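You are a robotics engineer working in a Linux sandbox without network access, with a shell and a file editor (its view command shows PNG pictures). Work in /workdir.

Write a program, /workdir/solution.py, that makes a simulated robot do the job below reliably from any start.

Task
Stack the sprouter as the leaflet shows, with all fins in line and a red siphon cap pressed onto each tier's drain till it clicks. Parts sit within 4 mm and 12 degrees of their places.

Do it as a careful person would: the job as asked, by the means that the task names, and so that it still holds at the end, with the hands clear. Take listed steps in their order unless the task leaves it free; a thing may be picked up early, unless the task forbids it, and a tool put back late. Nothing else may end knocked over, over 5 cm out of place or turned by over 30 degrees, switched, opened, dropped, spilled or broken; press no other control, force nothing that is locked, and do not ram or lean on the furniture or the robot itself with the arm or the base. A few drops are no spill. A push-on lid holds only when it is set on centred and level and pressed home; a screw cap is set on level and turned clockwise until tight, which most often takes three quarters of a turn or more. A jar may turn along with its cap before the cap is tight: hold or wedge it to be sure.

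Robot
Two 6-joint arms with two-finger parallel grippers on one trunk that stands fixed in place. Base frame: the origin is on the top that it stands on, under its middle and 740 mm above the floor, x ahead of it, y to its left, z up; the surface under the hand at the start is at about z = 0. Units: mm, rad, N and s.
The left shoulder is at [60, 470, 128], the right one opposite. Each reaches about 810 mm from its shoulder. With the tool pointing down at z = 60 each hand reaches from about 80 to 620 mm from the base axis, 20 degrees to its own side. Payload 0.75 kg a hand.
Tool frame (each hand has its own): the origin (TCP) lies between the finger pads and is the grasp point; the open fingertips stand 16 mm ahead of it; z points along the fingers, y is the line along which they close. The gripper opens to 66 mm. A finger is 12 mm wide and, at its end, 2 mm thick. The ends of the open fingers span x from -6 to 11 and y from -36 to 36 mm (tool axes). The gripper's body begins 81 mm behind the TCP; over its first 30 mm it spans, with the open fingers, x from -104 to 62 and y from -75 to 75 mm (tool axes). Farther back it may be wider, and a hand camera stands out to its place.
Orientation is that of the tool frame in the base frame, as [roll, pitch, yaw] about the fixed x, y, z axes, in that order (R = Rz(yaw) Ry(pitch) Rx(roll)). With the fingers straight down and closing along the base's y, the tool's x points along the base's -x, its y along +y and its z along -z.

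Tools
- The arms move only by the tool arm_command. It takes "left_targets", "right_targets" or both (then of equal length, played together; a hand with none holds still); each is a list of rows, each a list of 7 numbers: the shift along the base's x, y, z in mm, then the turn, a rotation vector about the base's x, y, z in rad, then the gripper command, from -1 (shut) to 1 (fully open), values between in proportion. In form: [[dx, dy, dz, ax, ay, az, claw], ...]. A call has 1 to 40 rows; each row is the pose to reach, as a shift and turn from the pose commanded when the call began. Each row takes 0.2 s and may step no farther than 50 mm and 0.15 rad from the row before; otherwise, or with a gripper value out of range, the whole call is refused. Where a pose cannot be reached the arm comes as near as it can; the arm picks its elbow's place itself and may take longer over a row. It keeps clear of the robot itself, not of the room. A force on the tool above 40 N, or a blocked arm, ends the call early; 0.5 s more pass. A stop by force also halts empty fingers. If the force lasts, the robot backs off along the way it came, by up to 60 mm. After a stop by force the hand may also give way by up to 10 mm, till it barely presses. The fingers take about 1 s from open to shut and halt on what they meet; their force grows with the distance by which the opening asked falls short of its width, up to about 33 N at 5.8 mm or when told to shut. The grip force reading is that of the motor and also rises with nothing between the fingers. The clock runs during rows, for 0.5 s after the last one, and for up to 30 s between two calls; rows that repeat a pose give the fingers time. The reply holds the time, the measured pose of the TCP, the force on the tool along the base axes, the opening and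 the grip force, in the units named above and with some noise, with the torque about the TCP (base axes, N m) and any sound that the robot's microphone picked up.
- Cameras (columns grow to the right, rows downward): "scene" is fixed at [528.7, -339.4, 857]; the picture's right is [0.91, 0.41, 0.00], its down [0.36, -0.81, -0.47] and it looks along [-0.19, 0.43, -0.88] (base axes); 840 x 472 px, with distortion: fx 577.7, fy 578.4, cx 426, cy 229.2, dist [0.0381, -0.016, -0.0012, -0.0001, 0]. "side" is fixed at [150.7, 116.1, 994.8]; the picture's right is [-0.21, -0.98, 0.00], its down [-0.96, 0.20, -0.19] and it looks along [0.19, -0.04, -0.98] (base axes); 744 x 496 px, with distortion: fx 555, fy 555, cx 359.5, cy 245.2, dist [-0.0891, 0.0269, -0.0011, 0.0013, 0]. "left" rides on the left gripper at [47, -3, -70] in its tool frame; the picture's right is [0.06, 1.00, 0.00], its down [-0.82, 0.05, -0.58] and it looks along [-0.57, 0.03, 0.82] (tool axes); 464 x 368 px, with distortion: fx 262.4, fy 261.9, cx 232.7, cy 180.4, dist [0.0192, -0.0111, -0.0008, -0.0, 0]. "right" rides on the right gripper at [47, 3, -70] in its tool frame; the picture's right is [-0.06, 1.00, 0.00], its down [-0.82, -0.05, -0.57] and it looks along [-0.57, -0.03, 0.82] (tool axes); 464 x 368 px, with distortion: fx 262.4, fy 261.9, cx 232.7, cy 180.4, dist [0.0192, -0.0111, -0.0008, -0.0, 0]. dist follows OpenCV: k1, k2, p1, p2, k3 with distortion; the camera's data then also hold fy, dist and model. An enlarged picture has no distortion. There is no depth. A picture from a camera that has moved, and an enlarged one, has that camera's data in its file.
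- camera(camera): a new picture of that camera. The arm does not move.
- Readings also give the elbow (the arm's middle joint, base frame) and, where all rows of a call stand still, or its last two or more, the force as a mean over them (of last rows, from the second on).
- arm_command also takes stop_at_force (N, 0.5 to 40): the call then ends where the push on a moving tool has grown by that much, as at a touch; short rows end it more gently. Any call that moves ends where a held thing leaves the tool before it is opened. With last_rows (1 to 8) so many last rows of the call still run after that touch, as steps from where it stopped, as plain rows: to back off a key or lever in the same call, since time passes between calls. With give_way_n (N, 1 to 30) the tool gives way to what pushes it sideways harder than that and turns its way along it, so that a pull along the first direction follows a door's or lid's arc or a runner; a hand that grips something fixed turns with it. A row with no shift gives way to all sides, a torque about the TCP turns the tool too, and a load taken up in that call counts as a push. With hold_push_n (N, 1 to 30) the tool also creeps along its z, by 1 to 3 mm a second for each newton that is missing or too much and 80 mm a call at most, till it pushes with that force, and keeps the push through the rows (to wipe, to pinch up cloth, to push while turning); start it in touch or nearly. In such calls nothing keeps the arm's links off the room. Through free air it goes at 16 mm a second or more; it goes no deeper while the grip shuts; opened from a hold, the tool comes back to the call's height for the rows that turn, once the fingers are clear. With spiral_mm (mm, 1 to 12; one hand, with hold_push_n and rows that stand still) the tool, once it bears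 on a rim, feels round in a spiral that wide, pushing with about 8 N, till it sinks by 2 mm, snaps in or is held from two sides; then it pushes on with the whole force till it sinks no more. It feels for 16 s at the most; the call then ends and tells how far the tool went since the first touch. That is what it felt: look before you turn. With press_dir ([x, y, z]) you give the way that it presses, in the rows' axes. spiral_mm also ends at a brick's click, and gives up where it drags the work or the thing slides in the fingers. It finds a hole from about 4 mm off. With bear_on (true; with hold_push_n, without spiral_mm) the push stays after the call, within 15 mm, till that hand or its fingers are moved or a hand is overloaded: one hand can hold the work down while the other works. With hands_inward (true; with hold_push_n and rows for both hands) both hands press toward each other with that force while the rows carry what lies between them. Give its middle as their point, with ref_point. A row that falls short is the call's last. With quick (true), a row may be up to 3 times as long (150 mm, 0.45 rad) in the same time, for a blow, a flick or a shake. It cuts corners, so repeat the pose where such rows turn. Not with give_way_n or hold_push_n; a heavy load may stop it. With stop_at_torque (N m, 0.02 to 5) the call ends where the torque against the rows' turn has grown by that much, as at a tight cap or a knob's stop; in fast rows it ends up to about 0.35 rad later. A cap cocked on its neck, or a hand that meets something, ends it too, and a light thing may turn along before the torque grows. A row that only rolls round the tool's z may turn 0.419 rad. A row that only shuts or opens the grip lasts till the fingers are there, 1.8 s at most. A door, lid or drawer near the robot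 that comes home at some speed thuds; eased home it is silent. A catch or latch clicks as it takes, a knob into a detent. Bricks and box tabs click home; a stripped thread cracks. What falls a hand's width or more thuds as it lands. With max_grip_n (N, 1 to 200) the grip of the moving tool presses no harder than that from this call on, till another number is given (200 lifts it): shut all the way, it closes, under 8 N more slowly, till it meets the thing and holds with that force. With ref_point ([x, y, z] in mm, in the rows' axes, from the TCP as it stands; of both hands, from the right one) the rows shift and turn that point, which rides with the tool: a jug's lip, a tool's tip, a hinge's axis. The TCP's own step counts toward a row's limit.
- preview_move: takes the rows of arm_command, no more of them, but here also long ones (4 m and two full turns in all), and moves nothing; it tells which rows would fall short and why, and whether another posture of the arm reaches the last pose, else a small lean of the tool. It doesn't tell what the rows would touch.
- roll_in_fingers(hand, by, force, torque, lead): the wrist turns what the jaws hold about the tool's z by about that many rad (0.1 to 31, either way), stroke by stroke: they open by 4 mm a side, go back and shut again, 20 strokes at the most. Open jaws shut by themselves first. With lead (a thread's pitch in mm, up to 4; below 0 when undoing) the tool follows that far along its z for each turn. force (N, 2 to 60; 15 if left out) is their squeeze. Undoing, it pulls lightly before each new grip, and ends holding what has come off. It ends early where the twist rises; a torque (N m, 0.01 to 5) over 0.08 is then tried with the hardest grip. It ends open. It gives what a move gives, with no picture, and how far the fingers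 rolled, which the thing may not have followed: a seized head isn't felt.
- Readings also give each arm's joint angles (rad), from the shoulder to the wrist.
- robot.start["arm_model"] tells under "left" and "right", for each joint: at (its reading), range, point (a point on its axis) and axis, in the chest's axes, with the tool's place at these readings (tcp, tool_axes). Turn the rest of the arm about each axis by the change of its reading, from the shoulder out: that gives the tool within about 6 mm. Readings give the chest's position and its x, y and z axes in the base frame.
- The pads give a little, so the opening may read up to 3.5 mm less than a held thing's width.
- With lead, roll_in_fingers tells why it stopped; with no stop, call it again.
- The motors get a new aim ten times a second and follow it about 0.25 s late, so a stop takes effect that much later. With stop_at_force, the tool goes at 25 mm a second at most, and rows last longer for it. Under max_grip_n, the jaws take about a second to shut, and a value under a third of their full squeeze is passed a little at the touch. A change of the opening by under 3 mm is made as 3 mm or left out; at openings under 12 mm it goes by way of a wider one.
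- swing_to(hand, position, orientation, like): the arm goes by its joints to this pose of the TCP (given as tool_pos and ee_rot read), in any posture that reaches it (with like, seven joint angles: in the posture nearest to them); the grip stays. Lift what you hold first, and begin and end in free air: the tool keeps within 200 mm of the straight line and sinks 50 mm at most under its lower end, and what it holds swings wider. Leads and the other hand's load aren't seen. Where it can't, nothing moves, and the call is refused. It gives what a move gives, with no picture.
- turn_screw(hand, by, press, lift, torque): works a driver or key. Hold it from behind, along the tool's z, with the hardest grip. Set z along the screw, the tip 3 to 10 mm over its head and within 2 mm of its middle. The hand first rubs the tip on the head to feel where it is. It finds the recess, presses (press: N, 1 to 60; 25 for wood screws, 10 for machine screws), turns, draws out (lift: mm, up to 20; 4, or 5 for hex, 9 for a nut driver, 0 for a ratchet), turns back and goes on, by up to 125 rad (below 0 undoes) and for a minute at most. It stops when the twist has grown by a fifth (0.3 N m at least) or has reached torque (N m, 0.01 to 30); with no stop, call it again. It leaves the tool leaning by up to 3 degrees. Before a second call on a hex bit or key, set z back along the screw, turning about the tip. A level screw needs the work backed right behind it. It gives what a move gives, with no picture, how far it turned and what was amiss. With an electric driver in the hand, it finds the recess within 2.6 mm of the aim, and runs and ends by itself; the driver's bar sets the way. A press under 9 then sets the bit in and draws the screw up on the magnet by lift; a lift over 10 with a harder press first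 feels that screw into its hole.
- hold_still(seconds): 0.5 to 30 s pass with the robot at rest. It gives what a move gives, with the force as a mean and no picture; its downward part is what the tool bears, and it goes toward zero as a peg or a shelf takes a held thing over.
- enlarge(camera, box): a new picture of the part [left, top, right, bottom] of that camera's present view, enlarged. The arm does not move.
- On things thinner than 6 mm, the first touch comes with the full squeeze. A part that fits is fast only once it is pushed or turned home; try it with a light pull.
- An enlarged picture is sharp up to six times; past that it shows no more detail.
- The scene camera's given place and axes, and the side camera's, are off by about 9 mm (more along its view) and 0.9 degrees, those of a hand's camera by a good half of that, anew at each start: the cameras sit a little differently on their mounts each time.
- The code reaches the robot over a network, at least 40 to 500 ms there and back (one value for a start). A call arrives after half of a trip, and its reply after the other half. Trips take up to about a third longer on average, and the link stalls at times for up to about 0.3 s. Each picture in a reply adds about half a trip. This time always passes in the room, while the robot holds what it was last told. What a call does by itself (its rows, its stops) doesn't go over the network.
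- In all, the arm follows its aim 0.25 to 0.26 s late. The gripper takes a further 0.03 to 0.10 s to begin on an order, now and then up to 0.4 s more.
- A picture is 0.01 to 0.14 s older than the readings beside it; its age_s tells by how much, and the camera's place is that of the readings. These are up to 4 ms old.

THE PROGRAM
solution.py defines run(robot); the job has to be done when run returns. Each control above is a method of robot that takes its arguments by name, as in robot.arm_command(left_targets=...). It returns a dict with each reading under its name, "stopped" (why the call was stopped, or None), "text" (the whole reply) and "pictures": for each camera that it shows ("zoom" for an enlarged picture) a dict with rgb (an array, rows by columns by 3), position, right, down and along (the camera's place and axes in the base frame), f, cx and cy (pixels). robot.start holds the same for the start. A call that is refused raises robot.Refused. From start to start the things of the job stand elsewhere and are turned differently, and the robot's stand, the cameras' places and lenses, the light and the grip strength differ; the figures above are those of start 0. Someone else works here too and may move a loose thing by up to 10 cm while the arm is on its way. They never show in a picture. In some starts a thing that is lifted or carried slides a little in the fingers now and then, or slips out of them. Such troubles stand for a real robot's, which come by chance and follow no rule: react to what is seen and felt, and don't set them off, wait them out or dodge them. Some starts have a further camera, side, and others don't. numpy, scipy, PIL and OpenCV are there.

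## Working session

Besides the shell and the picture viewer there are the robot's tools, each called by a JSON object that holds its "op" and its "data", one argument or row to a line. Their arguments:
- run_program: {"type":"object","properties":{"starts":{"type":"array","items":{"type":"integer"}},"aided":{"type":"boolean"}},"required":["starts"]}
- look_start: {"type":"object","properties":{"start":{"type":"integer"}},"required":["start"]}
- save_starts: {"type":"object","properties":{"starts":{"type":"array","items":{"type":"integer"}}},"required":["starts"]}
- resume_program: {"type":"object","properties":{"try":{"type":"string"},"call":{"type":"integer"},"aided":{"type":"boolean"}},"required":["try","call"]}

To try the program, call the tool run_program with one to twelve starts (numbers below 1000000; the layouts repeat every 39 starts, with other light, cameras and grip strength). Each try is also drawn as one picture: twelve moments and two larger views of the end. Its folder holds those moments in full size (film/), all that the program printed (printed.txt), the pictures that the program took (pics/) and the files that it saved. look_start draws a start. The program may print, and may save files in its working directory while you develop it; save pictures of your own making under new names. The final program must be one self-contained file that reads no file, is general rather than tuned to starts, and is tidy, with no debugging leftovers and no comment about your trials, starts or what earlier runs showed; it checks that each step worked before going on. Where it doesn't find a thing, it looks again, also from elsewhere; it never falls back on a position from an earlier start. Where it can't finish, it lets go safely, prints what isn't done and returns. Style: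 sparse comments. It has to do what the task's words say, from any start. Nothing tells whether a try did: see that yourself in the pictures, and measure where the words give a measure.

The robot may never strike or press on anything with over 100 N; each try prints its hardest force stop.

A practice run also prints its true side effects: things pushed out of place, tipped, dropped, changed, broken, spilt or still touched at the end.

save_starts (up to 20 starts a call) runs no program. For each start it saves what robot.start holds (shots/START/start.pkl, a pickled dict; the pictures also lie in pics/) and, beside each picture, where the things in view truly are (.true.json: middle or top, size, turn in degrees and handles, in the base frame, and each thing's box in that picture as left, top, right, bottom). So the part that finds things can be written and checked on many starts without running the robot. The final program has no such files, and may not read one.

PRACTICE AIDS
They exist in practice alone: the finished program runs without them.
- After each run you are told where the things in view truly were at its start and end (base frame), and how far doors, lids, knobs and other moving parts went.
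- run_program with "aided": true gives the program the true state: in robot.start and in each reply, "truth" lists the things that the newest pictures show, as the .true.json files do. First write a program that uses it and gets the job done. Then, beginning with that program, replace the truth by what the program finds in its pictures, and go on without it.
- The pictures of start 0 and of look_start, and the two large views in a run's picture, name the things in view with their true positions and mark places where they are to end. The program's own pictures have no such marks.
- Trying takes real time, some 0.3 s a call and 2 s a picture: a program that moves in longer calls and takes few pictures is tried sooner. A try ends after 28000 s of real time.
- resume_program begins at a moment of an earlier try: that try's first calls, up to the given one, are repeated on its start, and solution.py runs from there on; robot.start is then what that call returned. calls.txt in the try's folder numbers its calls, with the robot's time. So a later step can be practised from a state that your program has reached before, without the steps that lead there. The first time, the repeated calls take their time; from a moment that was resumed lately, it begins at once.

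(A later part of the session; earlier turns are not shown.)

```bash
cd /workdir && ls && wc -l src/*.py && cat build.sh
```

```text
__pycache__
build.sh
cal.pkl
cam.py
col.py
ctx.py
dev.py
e1.py
e2.py
e3.py
e4.py
e5.py
ed.py
err0.py
err1.py
f2.py
fing.py
fit0.py
fr.py
geo.pkl
geo0.py
geo1.py
geo2.py
jgo.py
jl.py
kin.py
lib.py
lv.py
mkset.py
mont.py
ov.py
pics
q1.py
q10.py
q11.py
q12.py
q13.py
q2.py
q20.py
q21.py
q22.py
q23.py
q24.py
q25.py
q26.py
q27.py
q3.py
q30.py
q31.py
q32.py
q33.py
q34.py
q35.py
q4.py
q5.py
q6.py
q7.py
q8.py
q9.py
runs
rv.py
set.pkl
shots
sm.py
solution.py
src
src_bak_ctx3
src_bak_ctx4
src_bak_ctx5
start0
stiff.py
t1.py
t10.py
t11.py
t12.py
t13.py
t2.py
t3.py
t4.py
t5.py
t6.py
t7.py
t8.py
t9.py
tr.py
v
v1.py
x0.py
x0s.py
x1.py
x20.py
x30.py
zs.py
   51 src/devwrap.py
  174 src/p0_base.py
  427 src/p1_vision.py
  401 src/p2_arm.py
  129 src/p3_calib.py
  182 src/p4_plan.py
  252 src/p5_scout.py
  294 src/p6_job.py
 1910 total
#!/bin/bash
# build.sh            final program
# build.sh dev [x.py] with logging (and an experiment's run)
cd /workdir
if [ "$1" = dev ]; then cat src/p[0-9]*.py $2 src/devwrap.py > solution.py; else cat src/p[0-9]*.py | grep -v '#D$' > solution.py; fi
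python3 -m py_compile solution.py && wc -l solution.py
```

```bash
cd /workdir && cat src/p6_job.py
```

```text
# ---------------------------------------------------------------- the job

Load = collections.namedtuple("Load", "name arm grasp home")


class Job(Scout):
    def __init__(self, robot):
        super().__init__(robot)
        self.load, self.tries, self.fin_line = None, 0, 0.0
        self.steps = [(step, name) for name in PARTS[1:] for step in (self.stack, self.cap, self.centre)
                      if name in TIERS or step != self.cap]

    def is_held(self, arm, grasp):
        return max(grasp.width - 4, 0.8) < arm.gap < grasp.width + 1.5

    def pinch(self, name, move, shift=0.0):
        """Shuts the fingers on a thing, or this far beside it; returns the thing's pose."""
        arm, grasp = self.use(move.arm), move.grasp
        note("plan", name, arm.hand, move.cost, flat(move.start @ grasp.tool), flat(move.goal))  #D
        arm.opening = grasp.gap
        arm.approach(move.start @ grasp.tool, 42)
        self.glance(arm, move.start @ grasp.tool)
        pose = self.confirm(arm, name, move.start).shifted(shift)
        hold = pose @ grasp.tool
        arm.settle(hold.shifted(14 * UP), 1.5)
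        arm.settle(hold, 0.9 if on_table(pose) else 0.6)
        arm.grip(0)
        note("gripped", name, arm.gap, err(arm, hold))  #D
        if not self.is_held(arm, grasp):
            arm.grip(grasp.gap)
            raise Trouble(f"the {name} is not in the fingers")
        return pose

    def pick(self, name, move):
        arm, grasp, start = move.arm, move.grasp, self.pinch(name, move)
        centred = arm.pose @ Pose([0, arm.pose.local(start.apply(grasp.tool.pos))[1], 0])
        grasp = grasp._replace(tool=start.inverse() @ centred)
        self.load = Load(name, arm, grasp, start if on_table(start) else move.goal)
        arm.hold(name, grasp.tool.inverse())
        del self.things[name]

    def carry(self, goal):
        """Takes the load to a little above a pose."""
        name, arm, grasp, _ = self.load
        if name in PARTS:
            poses = carry_path(name, arm.pose @ grasp.tool.inverse(), goal, grasp.tool)
            arm.slide(poses[0], stride=15)
            spy(self, arm, name)  #D
            arm.slide(*poses[1:])
        else:
            arm.withdraw()
            spy(self, arm, name)  #D
            arm.approach(goal @ grasp.tool, 25 if on_table(goal) else 46)
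        spy(self, arm, name)  #D
        if not self.is_held(arm, grasp):
            raise Trouble(f"the {name} has slipped")

    def peek(self):
        """Looks past the held tier at the stack; how far that is from where it was measured."""
        name, arm, grasp, _ = self.load
        view, held, top = arm.look(), arm.pose @ grasp.tool.inverse(), self.stacked[-1]
        for shape in (body_shape(name), FIN_SHAPE):
            view.hide(np.r_[held.apply(shape), held.apply(shape) - 25 * UP], 4)
        seen, fit = fit_pose(view, top_shapes(top), self.things[top], [1.2, 1.2, 0, 0, 0, 0], 2.5)
        note("peek", top, seen.pos - self.things[top].pos, fit)  #D
        mark("peek", name=name, top=top, held=(held.pos, held.rot), pose=(self.things[top].pos, self.things[top].rot), n=self.robot.n)  #D
        if fit < 0.35:
            raise Trouble("the stack has moved")
        return seen.pos - self.things[top].pos

    def lower(self, goal, start):
        """Lowers the load onto a pose; how far above it the load came to rest."""
        arm, tool = self.load.arm, goal @ self.load.grasp.tool
        arm.settle(tool.shifted(start * UP), 2.0 if on_table(goal) else 0.7)
        height = arm.lower(tool)
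        note("lowered", self.load.name, height, err(arm, tool))  #D
        return height

    def release(self, pose):
        name, arm, grasp, _ = self.load
        arm.grip(grasp.gap)
        arm.load, self.load, self.things[name] = None, None, pose
        arm.withdraw()

    def put_down(self, goal):
        """A part may have slid down in the fingers, so its way down is felt from well above."""
        name, arm, grasp, _ = self.load
        self.carry(goal)
        self.glance(arm, goal @ grasp.tool)
        if name in TIERS and not on_table(goal):
            goal = goal.shifted(self.peek())
            arm.slide((goal @ grasp.tool).shifted(headway(name) * UP))
        if self.lower(goal, headway(name) - 12 if name in PARTS else 12) > headway(name) - 20:
            raise Trouble(f"something is under the {name}")
        self.release(goal)

    def recover(self):
        """Puts down whatever is still held, where it came from if that can be done, and gets the hands clear."""
        out = [arm for arm in self.arms if not arm.parked]
        for attempt in range(5):
            with contextlib.suppress(Trouble):
                for arm in out:
                    arm.send([arm.aim] * 2)
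                if not self.load:
                    for arm in out:
                        arm.withdraw()
                    return
                name, arm, grasp, home = self.load
                if self.is_held(arm, grasp) and attempt < 3:
                    return self.put_down(home)
                here = arm.pose @ grasp.tool.inverse()
                rest = self.room.floor_under(here.pos) + (0 if name in PARTS else CAP_RADIUS)
                if self.is_held(arm, grasp) and attempt < 4:
                    arm.lower(arm.pose.shifted((rest - here.pos[2]) * UP))
                spy(self, arm, name)  #D
                return self.release(level(here, rest))

    def goals_of(self, name):
        """Where a part belongs: on the stack, with its fin or one of its vents over the dish's fin."""
        top = self.things[self.stacked[-1]]
        if name == TIERS[0] or abs(wrap(top.yaw - self.fin_line)) > 9 * DEG:
            self.fin_line = top.yaw
        return spun(upright([*top.pos[:2], nest_height(name)], self.fin_line), YAWS[::3] if name == "lid" else [0])

    def stack(self, name):
        """One try at setting a part on the stack; True once it is seen to sit there."""
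        below = self.stacked[-1]
        for missing in {name, below} - set(self.things):
            self.search(missing)
        self.inspect_part(self.nearest_arm(self.things[name].pos), name)
        if on_table(self.things[name]):
            move = plan_part(self.arms, name, self.goals_of(name), self.room)
        else:
            move = plan_set_aside(self.arms, name, self.room)
        if move and not on_table(move.goal):
            self.inspect_part(move.arm, below)
            move = plan_part([move.arm], name, self.goals_of(name), self.room)
        if move is None:
            raise Trouble(f"there is no way to carry the {name}")
        self.pick(name, move)
        self.put_down(move.goal)
        if on_table(move.goal):
            return False
        off = move.goal.inverse() @ self.inspect_part(move.arm, name)
        note("placed", name, flat(off))  #D
        spy(self, move.arm, name)  #D
        twist = wrap(off.yaw, math.pi / 4 if name == "lid" else 2 * math.pi)
        if not rests_at(off, 0) or norm(off.pos) > 8 or abs(twist) > 7 * DEG:
            raise Trouble(f"the {name} does not sit right")
        self.stacked.append(name)
        return True

    def centre(self, name):
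        """Each part has some play in the next, so the top one is pinched back over the dish's axis."""
        arm = self.nearest_arm(self.things[name].pos)
        if name in TIERS or self.tries:
            self.inspect_part(arm, name)
        offset, pose = self.plumb(arm), self.things[name]
        spy(self, arm, name)  #D
        if norm(offset) < (2.0 if self.tries < 2 else 3.0):
            return True
        self.tries += 1
        grasps = [grasp for grasp in part_grasps(name) if abs(unit(offset) @ pose.rot @ grasp.tool.rot[:, 1]) > 0.9]
        move = next(iter(picks(self.arms, [pose], grasps, self.room)), None)
        if move is None:
            raise Trouble(f"there is no way to shift the {name}")
        self.record(name, self.pinch(name, move, -offset))
        move.arm.grip(move.grasp.gap)
        move.arm.withdraw()
        return False

    def seat_of(self, tier):
        return self.things[tier] @ Pose(drain_of(tier) + (DRAIN_SEAT + CAP_HALF) * UP)

    def check_drain(self, arm, tier):
        view, seat = arm.look(), self.seat_of(tier)
        if likeness("red", view.sample(view.project(seat.apply(circle(4, CAP_HALF, 8))))).mean() > 0.5:
            self.add_cap(seat.pos)
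            raise Trouble("a cap is on the drain already")

    def cap(self, tier):
        """One move of a cap toward a tier's drain; True once it has clicked home."""
        if not self.caps:
            self.search_cap(self.things[tier].pos)
        name = self.caps[0]
        self.inspect_cap(name)
        pose = self.things[name]
        if pose.tilt < 0.4 and norm((pose.pos - self.seat_of(tier).pos)[:2]) < 4:
            return self.push_home(name, tier)
        move = plan_cap(self.arms, name, self.seat_of(tier), self.room)
        if move and not on_table(move.goal):
            self.inspect_part(move.arm, tier)
            self.check_drain(move.arm, tier)
            move = plan_fitting([move.arm], name, self.seat_of(tier), self.room)
        if move is None:
            self.caps.append(self.caps.pop(0))
            raise Trouble("there is no way to take the cap")
        self.pick(name, move)
        if on_table(move.goal):
            self.put_down(move.goal)
            return False
        return self.fit(move.goal)

    def fit(self, seat):
        name, arm, grasp, _ = self.load
        top = seat.pos + (DRAIN_TOP - DRAIN_SEAT - CAP_HALF) * UP
        self.carry(seat)
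        hover, tool = arm.pose, seat @ grasp.tool
        arm.slide(tool @ Pose([-8, 0, 46 / tool.axis[2]]))
        bore = find_bore(arm.zoom(arm.look(), top + 10 * UP, 32), top)
        note("bore", None if bore is None else bore - top)  #D
        if bore is None:
            raise Trouble("the drain is not to be seen")
        arm.slide(hover)
        seat, arm.heard = seat.shifted(bore - top), ""
        if self.lower(seat, 16) > 5.5 and "snap" not in arm.heard:
            raise Trouble("the cap missed the drain")
        arm.press(grasp.tool.inverse().pos, 34)
        self.release(seat)
        spy(self, arm, name)  #D
        return "snap" in arm.heard and self.use_up(name)

    def push_home(self, name, tier):
        """Presses with shut fingertips on a cap that sits on its drain but has not clicked."""
        seat = level(self.things[name], self.seat_of(tier).pos[2])
        move = next(iter(picks(self.arms, spun(seat), PUSHING_GRASPS, self.room.changed(name))), None)
        if move is None:
            raise Trouble("there is no way to press the cap")
        arm = self.use(move.arm)
        arm.opening = 32
        arm.approach(move.start @ move.grasp.tool, 28)
        tool = self.confirm(arm, name, move.start) @ move.grasp.tool
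        arm.grip(0)
        arm.heard = ""
        arm.settle(tool.shifted(8 * UP))
        height = arm.lower(tool)
        note("pushing", height, err(arm, tool))  #D
        if abs(height) < 4:
            arm.press([TIP_MIDDLE, 0, TIP], 46)
            self.tries += 1
        arm.withdraw()
        spy(self, arm, name)  #D
        if "snap" not in arm.heard and self.tries < 3:
            return False
        if "snap" not in arm.heard:
            print(f"The {tier} tier's cap is pressed as hard as it may be, but no click was heard.")
        return self.use_up(name)

    def use_up(self, cap):
        self.caps.remove(cap)
        del self.things[cap]
        return True

    def work(self):
        self.prepare()
        while self.steps:
            step, name = self.steps[0]
            for _ in range(16):
                try:
                    if step(name):
                        break
                except Trouble as trouble:
                    print(f"Trying again: {trouble}.")
                    for arm in self.arms:
                        arm.shunned.append(arm.joints)
                    self.recover()
                    with contextlib.suppress(Trouble):
                        for view in self.fixed_views():
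                            self.follow_moves(view)
            else:
                raise Trouble("a step keeps failing")
            self.steps.pop(0)
            self.tries = 0
            for arm in self.arms:
                arm.shunned.clear()

    def retire(self):
        self.recover()
        for arm in self.arms:
            with contextlib.suppress(Trouble):
                arm.park()


def run(robot):
    job = Job(robot)
    try:
        job.work()
        print("The sprouter is stacked and all three caps are on.")
    except Trouble as trouble:
        print(f"Stopped, since {trouble}. Not done:", ", ".join(f"{step.__name__} {name}" for step, name in job.steps))
    finally:
        job.retire()
```

```bash
cd /workdir && cat src/p5_scout.py
```

```text
# ---------------------------------------------------------------- finding and measuring

CLEAR_RED, FAINT_RED = 0.55, 0.4


def level(pose, z):
    return upright([*pose.pos[:2], z], pose.yaw)


def rests_at(pose, z):
    """Whether a part lies flat at this height, with no side raised."""
    return abs(pose.pos[2] - z) < 3 and pose.pos[2] - z + RADIUS * pose.tilt < 3.8


def stands_elsewhere(view, name, pose, old):
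    """Whether a sighting is farther from the old place than this view can err."""
    rim, way = view.project(pose.apply(circle(RADIUS, HEIGHT[name]))), view.pose.pos - pose.pos
    error = 14 if unit(way)[2] > 0.6 and norm(way) < 600 else 24
    return unit(way)[2] > 0.45 and view.shows(rim).mean() > 0.7 and norm((pose.pos - old.pos)[:2]) > error


class Scout:
    """Keeps the room's model true to what the cameras show. One arm is out at a time."""

    def __init__(self, robot):
        self.robot, self.room = robot, Room()
        self.things = self.room.things
        self.arms = [Arm(robot, hand, self.room) for hand in SHOULDER]
        self.cameras = {name: given_pose(picture) for name, picture in robot.start["pictures"].items()
                        if name in ("scene", "side")}
        self.stacked, self.caps, self.decoys, self.cap_numbers = ["dish"], [], [], itertools.count(1)
        self.redness = CLEAR_RED

    def use(self, arm):
        for other in self.arms:
            other.reluctance = float(other is not arm)
            if other is not arm:
                other.park()
        return arm

    def nearest_arm(self, point):
        return min(self.arms, key=lambda arm: norm(SHOULDER[arm.hand] - point) + 90 * arm.reluctance)

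    def fixed_views(self, park=True):
        if park:
            self.use(None)
        return [View(self.robot.camera(camera=name)["pictures"][name], pose) for name, pose in self.cameras.items()]

    def survey(self, near):
        """Views of the whole table, the nearest first."""
        yield from self.fixed_views()
        for point in sorted(grid((180, 350, 520), (-170, -10, 150, 310, 470), [0]), key=lambda p: norm(p - near)):
            with contextlib.suppress(Trouble):
                yield self.use(self.nearest_arm(point)).view_from_above(point, 330)

    def prepare(self):
        views = self.fixed_views()
        self.things.update(consensus([sightings(view) for view in views]))
        self.room.fence_in()
        arms = self.arms[::-1]
        pictures, places = zip(*(calibrate(self.use(arm)) for arm in arms))
        self.things.update(tie_together(arms, places))
        for name, view in zip(list(self.cameras), views):
            self.cameras[name] = view.pose = aligned_camera(view, self.things)
        views += [arm.view_of(picture) for arm, taken in zip(arms, pictures) for picture in taken]
        leaflet, fit = find_leaflet(views)
        note("leaflet", flat(leaflet), fit)  #D
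        self.room.leaflet = leaflet if fit > 0.25 else None
        self.room.fence_in()
        for name in set(self.things) - {"lid"}:
            nearest = sorted(views, key=lambda view: norm(view.pose.pos - self.things[name].pos))[:6]
            self.things[name] = max((find_fin(view, name, self.things[name]) for view in nearest),
                                    key=lambda found: found[1])[0]
        self.list_caps(views, len(TIERS))

    def record(self, name, pose):
        """Notes a part's pose; the stack moves as one."""
        for part in self.stacked if name in self.stacked else [name]:
            self.things[part] = level(pose, nest_height(part)) if name in self.stacked else pose

    def sight(self, view, name, middle, half_size):
        """A part's place in a view, on the table or, if it may be there, on the stack."""
        heights = {nest_height(name)} if name in self.stacked else {0.0}
        if PARTS.index(name) == len(self.stacked):
            heights.add(nest_height(name))
        found = [(*find_body(view, name, middle, half_size, z), z) for z in heights]
        pose, fit, z = max(found, key=lambda hit: hit[1] - (0.03 * abs(hit[0].pos[2] - hit[2]) if hit[0] else 0))
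        return pose and level(pose, z), fit

    def follow_moves(self, view):
        """Notes parts that now stand elsewhere; returns their names."""
        moved = []
        for name in set(PARTS) & set(self.things) - set(self.stacked[:-1]):
            old = self.things[name]
            if view.shows(view.project(old.pos[None]))[0]:
                pose, fit = find_body(view, name, old.pos, (130, 130), old.pos[2])
                if fit > 0.7 and stands_elsewhere(view, name, pose, old):
                    self.record(name, level(pose if name == "lid" else find_fin(view, name, pose)[0], old.pos[2]))
                    moved.append(name)
                    note("moved", name, flat(self.things[name]))  #D
        return moved

    def glance(self, arm, tool):
        """Checks with the fixed cameras that the way down to a tool pose is still as planned."""
        moved = [name for view in self.fixed_views(park=False) for name in self.follow_moves(view)]
        centres, radii = arm.body(inverse(arm.hand, tool), arm.span)
        if moved and (self.stacked[-1] in moved or (self.room.distance(centres, moved) - radii).min() < 15):
            raise Trouble(f"the {moved[0]} part has been moved")

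    def search(self, name):
        for view in self.survey(self.things[name].pos if name in self.things else WORK_MIDDLE):
            pose, fit = self.sight(view, name, WORK_MIDDLE, WORK_HALF)
            if fit > 0.6:
                note("found", name, flat(pose), fit)  #D
                return self.record(name, pose)
        raise Trouble(f"the {name} part is not to be seen")

    def inspect_part(self, arm, name):
        """Measures a part from above; returns its pose as seen, tilted or not."""
        tried, swing = [], 0.05 * (name != "lid")
        while len(tried) < 5:
            aim = self.things[name].pos + 25 * UP
            view = self.use(arm).view_from_above(aim, 260, tried)
            tried.append(arm.joints)
            self.follow_moves(view)
            guess = self.things[name]
            if norm((guess.pos - aim)[:2]) > 35:
                continue
            close = arm.zoom(view, guess.pos + 25 * UP, 105)
            pose, fit = find_rim(close, name, guess, 16)
            if fit < 0.52:
                note("no rim", name, flat(pose), fit)  #D
                pose, fit = self.sight(view, name, guess.pos, (120, 120))
                note("sight", name, flat(pose), fit)  #D
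                if fit > 0.45:
                    self.record(name, pose)
                continue
            pose, fin = (find_vents(close, pose), 1) if name == "lid" else find_fin(close, name, pose)
            seen, fit = fit_pose(close, top_shapes(name), pose, [1, 1, 2, 0.03, 0.03, swing], 2)
            note("inspect", name, flat(seen), fit, fin)  #D
            if fit > 0.48 and fin > 0.35:
                z = 0.0 if on_table(seen) else nest_height(name)
                resting = fit_pose(close, top_shapes(name), level(seen, z), [2, 2, 0, 0, 0, swing], 2)[0]
                self.record(name, resting if rests_at(seen, z) else seen)
                return seen
        self.search(name)
        raise Trouble(f"the {name} part was not where it had been")

    def top_offset(self, view):
        """How far the stack's top stands off the dish's axis in a slanted view, or None."""
        top = self.stacked[-1]
        upper, upper_fit = fit_rim(view, top_shapes(top, False), self.things[top], [3, 3, 0, 0, 0, 0])
        for name in self.stacked:
            pose = level(upper, nest_height(name))
            view.hide(pose.apply(FIN_SHAPE), round(5 * view.scale(pose.pos)))
            if name != "dish":
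                view.hide(pose.apply(body_shape(name)), 0)
        lower, lower_fit = fit_pose(view, body_shapes("dish"), level(upper, 0), [4, 4, 0, 0, 0, 0], 7)
        note("plumb", top, upper.pos - lower.pos, upper_fit, lower_fit)  #D
        return (upper.pos - lower.pos) * [1, 1, 0] if min(upper_fit, lower_fit) > 0.45 else None

    def plumb(self, arm):
        """How far the stack's top stands off the dish's axis, as seen from two sides."""
        offsets, tried = [], []
        while len(tried) < 5:
            dish, top = self.things["dish"], self.things[self.stacked[-1]]
            view = self.use(arm).view_from_above(dish.pos + 20 * UP, 370, tried, (8,))
            tried.append(arm.joints)
            offset = self.top_offset(arm.zoom(view, (dish.pos + top.pos) / 2 + 30 * UP, 75 + 0.4 * top.pos[2]))
            offsets += [] if offset is None else [offset]
            if len(offsets) == 2:
                return np.mean(offsets, 0)
        raise Trouble("the side of the stack is not to be seen")

    def cap_spots(self, view, redness=FAINT_RED):
        floors = {0.0} | {self.room.floor_under(self.things[name].pos) for name in PARTS if name in self.things}
        return [spot for floor in floors for spot in red_spots(view, floor + CAP_RADIUS, redness)
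                if np.all(np.abs(spot - WORK_MIDDLE)[:2] < np.add(WORK_HALF, 60))
                and self.room.floor_under(spot) == floor and self.room.in_sight(spot, view.pose.pos)]

    def add_cap(self, spot):
        self.caps.insert(0, f"cap {next(self.cap_numbers)}")
        self.things[self.caps[0]] = upright(spot)

    def list_caps(self, views, count):
        """Takes the red spots on which most views agree for caps, to be confirmed from close by."""
        spots = [spot for view in views for spot in self.cap_spots(view, self.redness)
                 if all(norm((spot - decoy)[:2]) > 15 for decoy in self.decoys)]
        while spots and len(self.caps) < count:
            group = max(([s for s in spots if norm(s - spot) < 12] for spot in spots), key=len)
            middle = np.median(group, 0)
            spots = [s for s in spots if norm(s - middle) >= 17]
            self.add_cap(middle)
            note("cap spot", middle, len(group))  #D
        self.caps.sort(key=lambda name: -self.room.changed(name).distance(self.things[name].pos[None])[0])

    def search_cap(self, near):
        """Faint spots and those that were no caps are passed over, until there is nothing else."""
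        for view in self.survey(near):
            self.list_caps([view], 1)
            if self.caps:
                return
        self.decoys, self.redness = [], FAINT_RED
        raise Trouble("no cap is to be seen")

    def inspect_cap(self, name):
        """Measures a cap from above, or strikes it off the list if it isn't there."""
        others = [self.things[other].pos for other in self.caps if other != name]
        tried, doubted = [], [self.things[name].pos]
        while len(tried) < 4:
            near = self.things[name].pos
            arm = self.use(self.nearest_arm(near))
            view = arm.view_from_above(near, 210, tried)
            tried.append(arm.joints)
            self.follow_moves(view)
            spots = [s for s in self.cap_spots(view) if all(norm(s - other) > 14 for other in others)]
            spot = min(spots, key=lambda s: norm(s - near), default=None)
            if spot is None or norm(spot - near) > 200:
                note("no spot", name, spot)  #D
                continue
            doubted.append(spot)
            if norm((spot - near)[:2]) > 35:
                note("spot moved", name, spot)  #D
                self.things[name] = upright(spot)
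                continue
            pose, fit = fit_cap(arm.zoom(view, spot, 28), spot)
            note("inspect", name, pose and pose.pos, pose and pose.axis, fit)  #D
            if fit > 0.55:
                self.things[name] = pose
                return
        self.decoys += doubted
        self.caps.remove(name)
        del self.things[name]
        raise Trouble("a cap was not where it had been")

    def confirm(self, arm, name, pose):
        """A last look from just over a thing; its refined pose."""
        view, seen, fit = arm.look() if name in PARTS else arm.zoom(arm.look(), pose.pos, 30), pose, 0.0
        for guess in (pose.shifted(shift) for shift in [0, *circle(6.5, 0, 6)]):
            if name in PARTS:
                found = fit_rim(view, top_shapes(name), guess, [2, 2, 0.3, 0, 0, 0])
            else:
                found = fit_pose(view, cap_shapes(pose), guess, [2, 2, 0, 0, 0, 0.03], 4)
            seen, fit = max((seen, fit), found, key=lambda hit: hit[1])
            if fit > 0.65:
                break
        note("confirm", name, seen.pos - pose.pos, fit)  #D
        if fit < 0.42 or norm(seen.pos - pose.pos) > (12 if fit > 0.65 else 5):
            raise Trouble(f"the {name} has moved")
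        return seen
```

```bash
cd /workdir && cat src/p0_base.py src/p4_plan.py
```

```text
"""Stacks the sprouter: dish, green tier, cap, yellow tier, cap, teal tier, cap, lid.

Lengths are in mm and angles in rad. The arms and cameras are first calibrated on the
parts themselves; every pose after that is measured again just before it is used.
"""
import collections
import contextlib
import copy
import functools
import itertools
import math

import cv2
import numpy as np
from scipy.spatial import ConvexHull
from scipy.spatial.transform import Rotation

DEG = math.pi / 180
UP = np.array([0.0, 0.0, 1.0])

# A part's frame has its origin under its axis and x toward the fin.
TIERS = ("green", "yellow", "teal")
PARTS = ("dish", *TIERS, "lid")
RADIUS, WALL_RADIUS, MOUTH_RADIUS, FOOT_RADIUS, FOOT = 64.0, 62.5, 60.8, 58.5, 7.0
HEIGHT = {"dish": 40.0, "green": 42.0, "yellow": 42.0, "teal": 42.0, "lid": 9.0}
FIN_END, FIN_HALF, FIN_LOW, FIN_HIGH = 86.0, 3.8, 15.0, 39.3
DRAIN_ANGLE = {"green": 180 * DEG, "yellow": -60 * DEG, "teal": 60 * DEG}
DRAIN_OFFSET, DRAIN_TOP, DRAIN_SEAT, TIER_FLOOR = 31.0, 18.0, 7.5, 4.0
KNOB_RADIUS, KNOB_TOP, VENT_RING = 12.0, 33.0, 38.0
# A cap's frame has its origin in its middle and z toward the closed end.
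CAP_RADIUS, CAP_HALF = 9.0, 12.5
# The leaflet's frame has its origin in the middle of its front foot and x toward its back.
LEAFLET_HALF, LEAFLET_TOP, LEAFLET_LEAN = 210.0, 264.0, 30 * DEG

WORK_MIDDLE, WORK_HALF = np.array([340.0, 130.0, 0.0]), (300, 430)
SHOULDER = {"left": np.array([60.0, 470.0, 128.0]), "right": np.array([60.0, -470.0, 128.0])}
UPPER_ARM, FOREARM, HAND, ELBOW_SET = 305.94, 300.0, 199.8, 0.1974
FULL_GAP, TIP, TIP_MIDDLE = 66.0, 16.7, 3.3


class Trouble(Exception):
    """A step went wrong in a way that a new attempt may mend."""


def rot_x(a):
    c, s = math.cos(a), math.sin(a)
    return np.array([[1, 0, 0], [0, c, -s], [0, s, c]])


def rot_y(a):
    c, s = math.cos(a), math.sin(a)
    return np.array([[c, 0, s], [0, 1, 0], [-s, 0, c]])


def rot_z(a):
    c, s = math.cos(a), math.sin(a)
    return np.array([[c, -s, 0], [s, c, 0], [0, 0, 1]])


def turn(vector):
    return cv2.Rodrigues(np.array(vector, float))[0]


def turn_vector(rot):
    return Rotation.from_matrix(rot).as_rotvec()


def norm(v):
    return np.linalg.norm(v, axis=-1)


def unit(v):
    return v / (norm(v)[..., None] + 1e-12)


def wrap(angle, period=2 * math.pi):
    return (angle + period / 2) % period - period / 2


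def bearing(v):
    return math.atan2(v[1], v[0])


def ray(angle):
    return np.array([math.cos(angle), math.sin(angle), 0.0])


def circle(radius, z, count=72):
    a = np.arange(count) * 2 * math.pi / count
    return np.c_[radius * np.cos(a), radius * np.sin(a), np.full(count, z)]


def grid(*ranges):
    return np.array(list(itertools.product(*ranges)), float)


class Pose:
    def __init__(self, pos=(0, 0, 0), rot=np.eye(3)):
        self.pos, self.rot = np.array(pos, float), np.array(rot, float)

    def __matmul__(self, other):
        return Pose(self.apply(other.pos), self.rot @ other.rot)

    def apply(self, points):
        return np.asarray(points) @ self.rot.T + self.pos

    def local(self, points):
        return (np.asarray(points) - self.pos) @ self.rot

    def inverse(self):
        return Pose(-self.pos @ self.rot, self.rot.T)

    def shifted(self, shift):
        return Pose(self.pos + shift, self.rot)

    def nudged(self, six):
        return Pose(self.pos + six[:3], turn(six[3:]) @ self.rot)

    @property
    def yaw(self):
        return bearing(self.rot[:, 0])

    @property
    def axis(self):
        return self.rot[:, 2]

    @property
    def tilt(self):
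        return math.acos(np.clip(self.rot[2, 2], -1, 1))


def upright(pos, yaw=0.0):
    return Pose(pos, rot_z(yaw))


def tool_down(yaw, lean=0.0):
    """Tool pointing down with its camera looking toward yaw, its tip leaning that way."""
    return rot_z(yaw) @ rot_y(-lean) @ np.diag([-1.0, 1.0, -1.0])


def links(hand, q):
    """Tool pose, elbow and wrist for six joint angles."""
    waist = rot_z(q[0])
    elbow = SHOULDER[hand] + waist @ rot_y(q[1] + ELBOW_SET)[:, 2] * UPPER_ARM
    forearm = waist @ rot_y(q[1] + q[2])
    wrist = elbow + forearm[:, 2] * FOREARM
    rot = forearm @ rot_z(q[3]) @ rot_y(q[4]) @ rot_z(q[5])
    return Pose(wrist + rot[:, 2] * HAND, rot), elbow, wrist


def forward(hand, q):
    return links(hand, q)[0]


def inverse(hand, pose):
    """Joint angles with the elbow up; out of reach, those of the stretched arm."""
    w = pose.pos - pose.axis * HAND - SHOULDER[hand]
    d = min(max(math.hypot(*w), 20.0), UPPER_ARM + FOREARM - 1e-6)
    waist, line = math.atan2(w[1], w[0]), math.atan2(math.hypot(w[0], w[1]), w[2])
    upper = line - math.acos((UPPER_ARM ** 2 + d * d - FOREARM ** 2) / (2 * UPPER_ARM * d))
    fore = line + math.acos((FOREARM ** 2 + d * d - UPPER_ARM ** 2) / (2 * FOREARM * d))
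    m = (rot_z(waist) @ rot_y(fore)).T @ pose.rot
    return np.array([waist, upper - ELBOW_SET, fore - upper + ELBOW_SET, math.atan2(m[1, 2], m[0, 2]),
                     math.acos(min(max(m[2, 2], -1), 1)), math.atan2(m[2, 1], -m[2, 0])])


def finger_section(side, gap, back):
    """The four corners of a finger, this far behind its tip, in the tool frame."""
    return grid((TIP_MIDDLE + 5 + 0.22 * back, TIP_MIDDLE - 5 - 0.323 * back),
                side * (gap / 2 + np.array([0.081 * back, 1.8 + 0.373 * back])), [TIP - back])


def finger_shape(side, gap, length):
    return np.r_[finger_section(side, gap, 0), finger_section(side, gap, length)]


# ---------------------------------------------------------------- choosing holds and ways

Grasp = collections.namedtuple("Grasp", "tool gap width cost")
Move = collections.namedtuple("Move", "cost arm start grasp goal")
YAWS = np.arange(0, 360, 15) * DEG


def pinch(point, rot, depth=0.0):
    """The tool pose that has a point between the fingers, this far behind their tips."""
    return Pose(point, rot) @ Pose([-TIP_MIDDLE, 0, depth - TIP])


def part_grasps(name):
    grasps = []
    for yaw, lean in itertools.product(YAWS, np.array([0, 15, -15, 28, -28, 40, -40]) * DEG):
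        if name == "lid":
            grasps.append(Grasp(pinch(20 * UP, tool_down(yaw, lean), 4), 40, 24, 3 * lean ** 2))
        else:
            grasps += [Grasp(pinch(WALL_RADIUS * ray(yaw) + 26 * UP, tool_down(yaw + side, lean), 10), 20, 3,
                             5 * lean ** 2) for side in (-90 * DEG, 90 * DEG)]
    return grasps


def side_grasp(slant, flip, tip, cost=0.0, roll=0.0, gap=32):
    """A hold across a cap; slant is the tool's angle from the closed end toward the cap's top side."""
    z, y = np.array([math.sin(slant), 0, -math.cos(slant)]), np.array([0.0, flip, 0.0])
    return Grasp(upright([0, 0, 0], roll) @ pinch(tip, np.c_[np.cross(y, z), y, z]), gap, 18, cost)


FLIPS = (1, -1)
FITTING_GRASPS = [side_grasp(a * DEG, flip, [0.1 * a, 0, -3], a / 10) for a in (0, 12, 24, 34) for flip in FLIPS]
PUSHING_GRASPS = [side_grasp(a * DEG, flip, [0, 0, CAP_HALF + 0.08 * a], a / 10, gap=0)
                  for a in (0, 12, 24, 34) for flip in FLIPS]
RAISING_GRASPS = [side_grasp(45 * DEG, flip, [3, 0, -3]) for flip in FLIPS]
TOPPLING_GRASPS = [side_grasp(135 * DEG, flip, [3, 0, 3]) for flip in FLIPS]
FETCHING_GRASPS = (
    [side_grasp((90 + a) * DEG, flip, [3.5 if a or roll else 5, 0, 0], abs(a) / 20 + abs(roll) / 10 + (32 - gap) / 5,
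                roll * DEG, gap)
     for a in (0, 20, -20, 35, -35) for roll, gap in ((0, 32), (0, 25), (14, 25), (-14, 25)) for flip in FLIPS]
    + [Grasp(Pose(rot=rot_y(-math.pi / 2)) @ pinch(-3.5 * UP, tool_down(flip * math.pi / 2, a * DEG)), 33, 25,
             3 + abs(a) / 20) for a in (0, 20, -20, 35, -35) for flip in FLIPS])


def spun(pose, angles=YAWS):
    return [pose @ upright([0, 0, 0], angle) for angle in angles]


def nest_height(name):
    return sum(HEIGHT[below] - FOOT for below in PARTS[:PARTS.index(name)])


def on_table(pose):
    return pose.pos[2] < 20


def headway(name):
    """How high a part is carried over the stack: enough for it to slide to the fingertips."""
    return 36.0 if name == "lid" else 50.0


def carry_poses(name, start, goal):
    """Poses of a part from over its place to over its goal, high only near the stack."""
    first, last = (max(min(pose.pos[2], nest_height(name)) + headway(name), 70) for pose in (start, goal))
    length = norm((goal.pos - start.pos)[:2]) + 1e-6
    climb = [max(1 - 215 / length, 0), max(1 - 170 / length, 0)] if last > first else [min(170 / length, 1), 1]
    stops = [(0, first), (climb[0], first), (climb[1], last), (1, last)]
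    poses = [between(start, goal, share) for share, _ in stops]
    return [pose.shifted((z - pose.pos[2]) * UP) for pose, (_, z) in zip(poses, stops)]


def carry_path(name, start, goal, tool):
    """Tool poses for a carry. Over the stack it ends off-centre, so that the camera sees past the tier."""
    path = [pose @ tool for pose in carry_poses(name, start, goal)]
    if name in TIERS and not on_table(goal):
        path.append(path[-1].shifted(-0.4 * (goal.rot @ tool.pos) * [1, 1, 0]))
    return path


def picks(arms, starts, grasps, room):
    found = []
    for arm, start, grasp in itertools.product(arms, starts, grasps):
        cost = arm.stance(start @ grasp.tool, grasp.gap, room)
        if cost is not None:
            found.append(Move(cost + grasp.cost + arm.reluctance, arm, start, grasp, None))
    return sorted(found, key=lambda move: move.cost)


def moves(name, options, goals, room):
    """The picks that can be put down at one of the (pose, cost) goals, easiest first."""
    found = []
    for goal, extra in goals:
        after, costs = room.changed(name, goal), {}
        for move in options:
            key = (move.arm.hand, id(move.grasp))
            if key not in costs:
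                costs[key] = move.arm.stance(goal @ move.grasp.tool, move.grasp.gap, after)
            if costs[key] is not None:
                way = inverse(move.arm.hand, goal @ move.grasp.tool) - inverse(move.arm.hand, move.start @ move.grasp.tool)
                found.append(move._replace(cost=move.cost + costs[key] + extra + 0.2 * norm(way), goal=goal))
    return sorted(found, key=lambda move: move.cost)


def can_carry(name, move, room):
    arm, tool = move.arm, move.grasp.tool
    poses = carry_path(name, move.start, move.goal, tool)
    if arm.straight(move.start @ tool, *poses, move.goal @ tool, slack=0.02) is None:
        return False
    arm.hold(name, tool.inverse())
    clear = arm.is_clear(arm.straight(poses[0], *poses, slack=0.07), 4, room.changed(name))
    arm.load = None
    return clear


def table_moves(name, options, room, near):
    """Moves of a part to free places on the table, one for each place."""
    rest = room.changed(name)
    places = [(upright(spot, yaw), norm((spot - near)[:2]) / 100) for spot in rest.free_spots(RADIUS + 8, 30)
              for yaw in YAWS[::2] if rest.distance(upright(spot, yaw).apply([[FIN_END, 0, 25]]))[0] > 15]
    served = set()
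    for move in moves(name, options[:60:4], places, room):
        if move.goal not in served and can_carry(name, move, room):
            served.add(move.goal)
            yield move


def plan_part(arms, name, goals, room, detour=True):
    """A move of a part onto one of its goals or, failing that, to a better place on the table."""
    options = picks(arms, [room.things[name]], part_grasps(name), room)
    direct = moves(name, options, [(goal, 0) for goal in goals], room)
    best = next((move for move in direct[:60] if can_carry(name, move, room)), None)
    if detour and (best is None or best.cost > 7):
        for move in itertools.islice(table_moves(name, options, room, goals[0].pos), 12):
            then = plan_part(arms, name, goals, room.changed(name, move.goal), False)
            if then and (best is None or move.cost + then.cost < best.cost):
                return move
    return best


def plan_set_aside(arms, name, room):
    options = picks(arms, [room.things[name]], part_grasps(name), room)
    return next(table_moves(name, options, room, room.things[name].pos), None)


def plan_fitting(arms, name, seat, room):
    options = picks(arms, spun(room.things[name], YAWS[::2]), FITTING_GRASPS, room)
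    return next(iter(moves(name, options, [(goal, 0) for goal in spun(seat)], room)), None)


def plan_cap(arms, name, seat, room):
    """The next move of a cap: onto its seat if it stands, upright if it lies, else to where it can be raised."""
    pose = room.things[name]
    spots = room.changed(name).free_spots(26, 25)
    fitter = min(arms, key=lambda arm: norm(SHOULDER[arm.hand] - seat.pos))
    roomy = np.maximum(45 - room.changed(name).distance(spots + 9 * UP), 0) / 15
    far = np.maximum(norm((spots - SHOULDER[fitter.hand])[:, :2]) - 520, 0) / 30
    shaded = np.maximum(RADIUS + 0.9 * seat.pos[2] - norm((spots - seat.pos)[:, :2]), 0) / 35
    stands = [(upright(spot + CAP_HALF * UP, yaw), cost + shade)
              for spot, cost, shade in zip(spots, roomy + far, shaded) if cost < 3.5 for yaw in YAWS[::2]]
    if pose.tilt < 0.4:
        fitting = plan_fitting(arms, name, seat, room)
        if fitting:
            return fitting
        options = picks(arms, spun(pose, YAWS[::2]), FITTING_GRASPS, room)
        return next(iter(moves(name, options[:3], stands, room)), None)
    if pose.tilt > math.pi - 0.4:
        options, raising = picks(arms, spun(pose), TOPPLING_GRASPS, room), None
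    else:
        raising = next(iter(moves(name, picks(arms, [pose], RAISING_GRASPS, room), stands, room)), None)
        if raising and raising.cost < 6:
            return raising
        options = picks(arms, [pose], FETCHING_GRASPS, room)
    beds = [(lying_cap(spot + CAP_RADIUS * UP, yaw), cost) for spot, cost in zip(spots, roomy) for yaw in YAWS[::2]]
    best, least = raising, raising.cost - 3 if raising else math.inf
    for move in moves(name, options[:5], beds, room):
        if move.cost + 0.5 > least:
            break
        for then in picks(arms, [move.goal], RAISING_GRASPS, room.changed(name, move.goal)):
            if move.cost + then.cost < least:
                best, least = move, move.cost + then.cost
    return best
```

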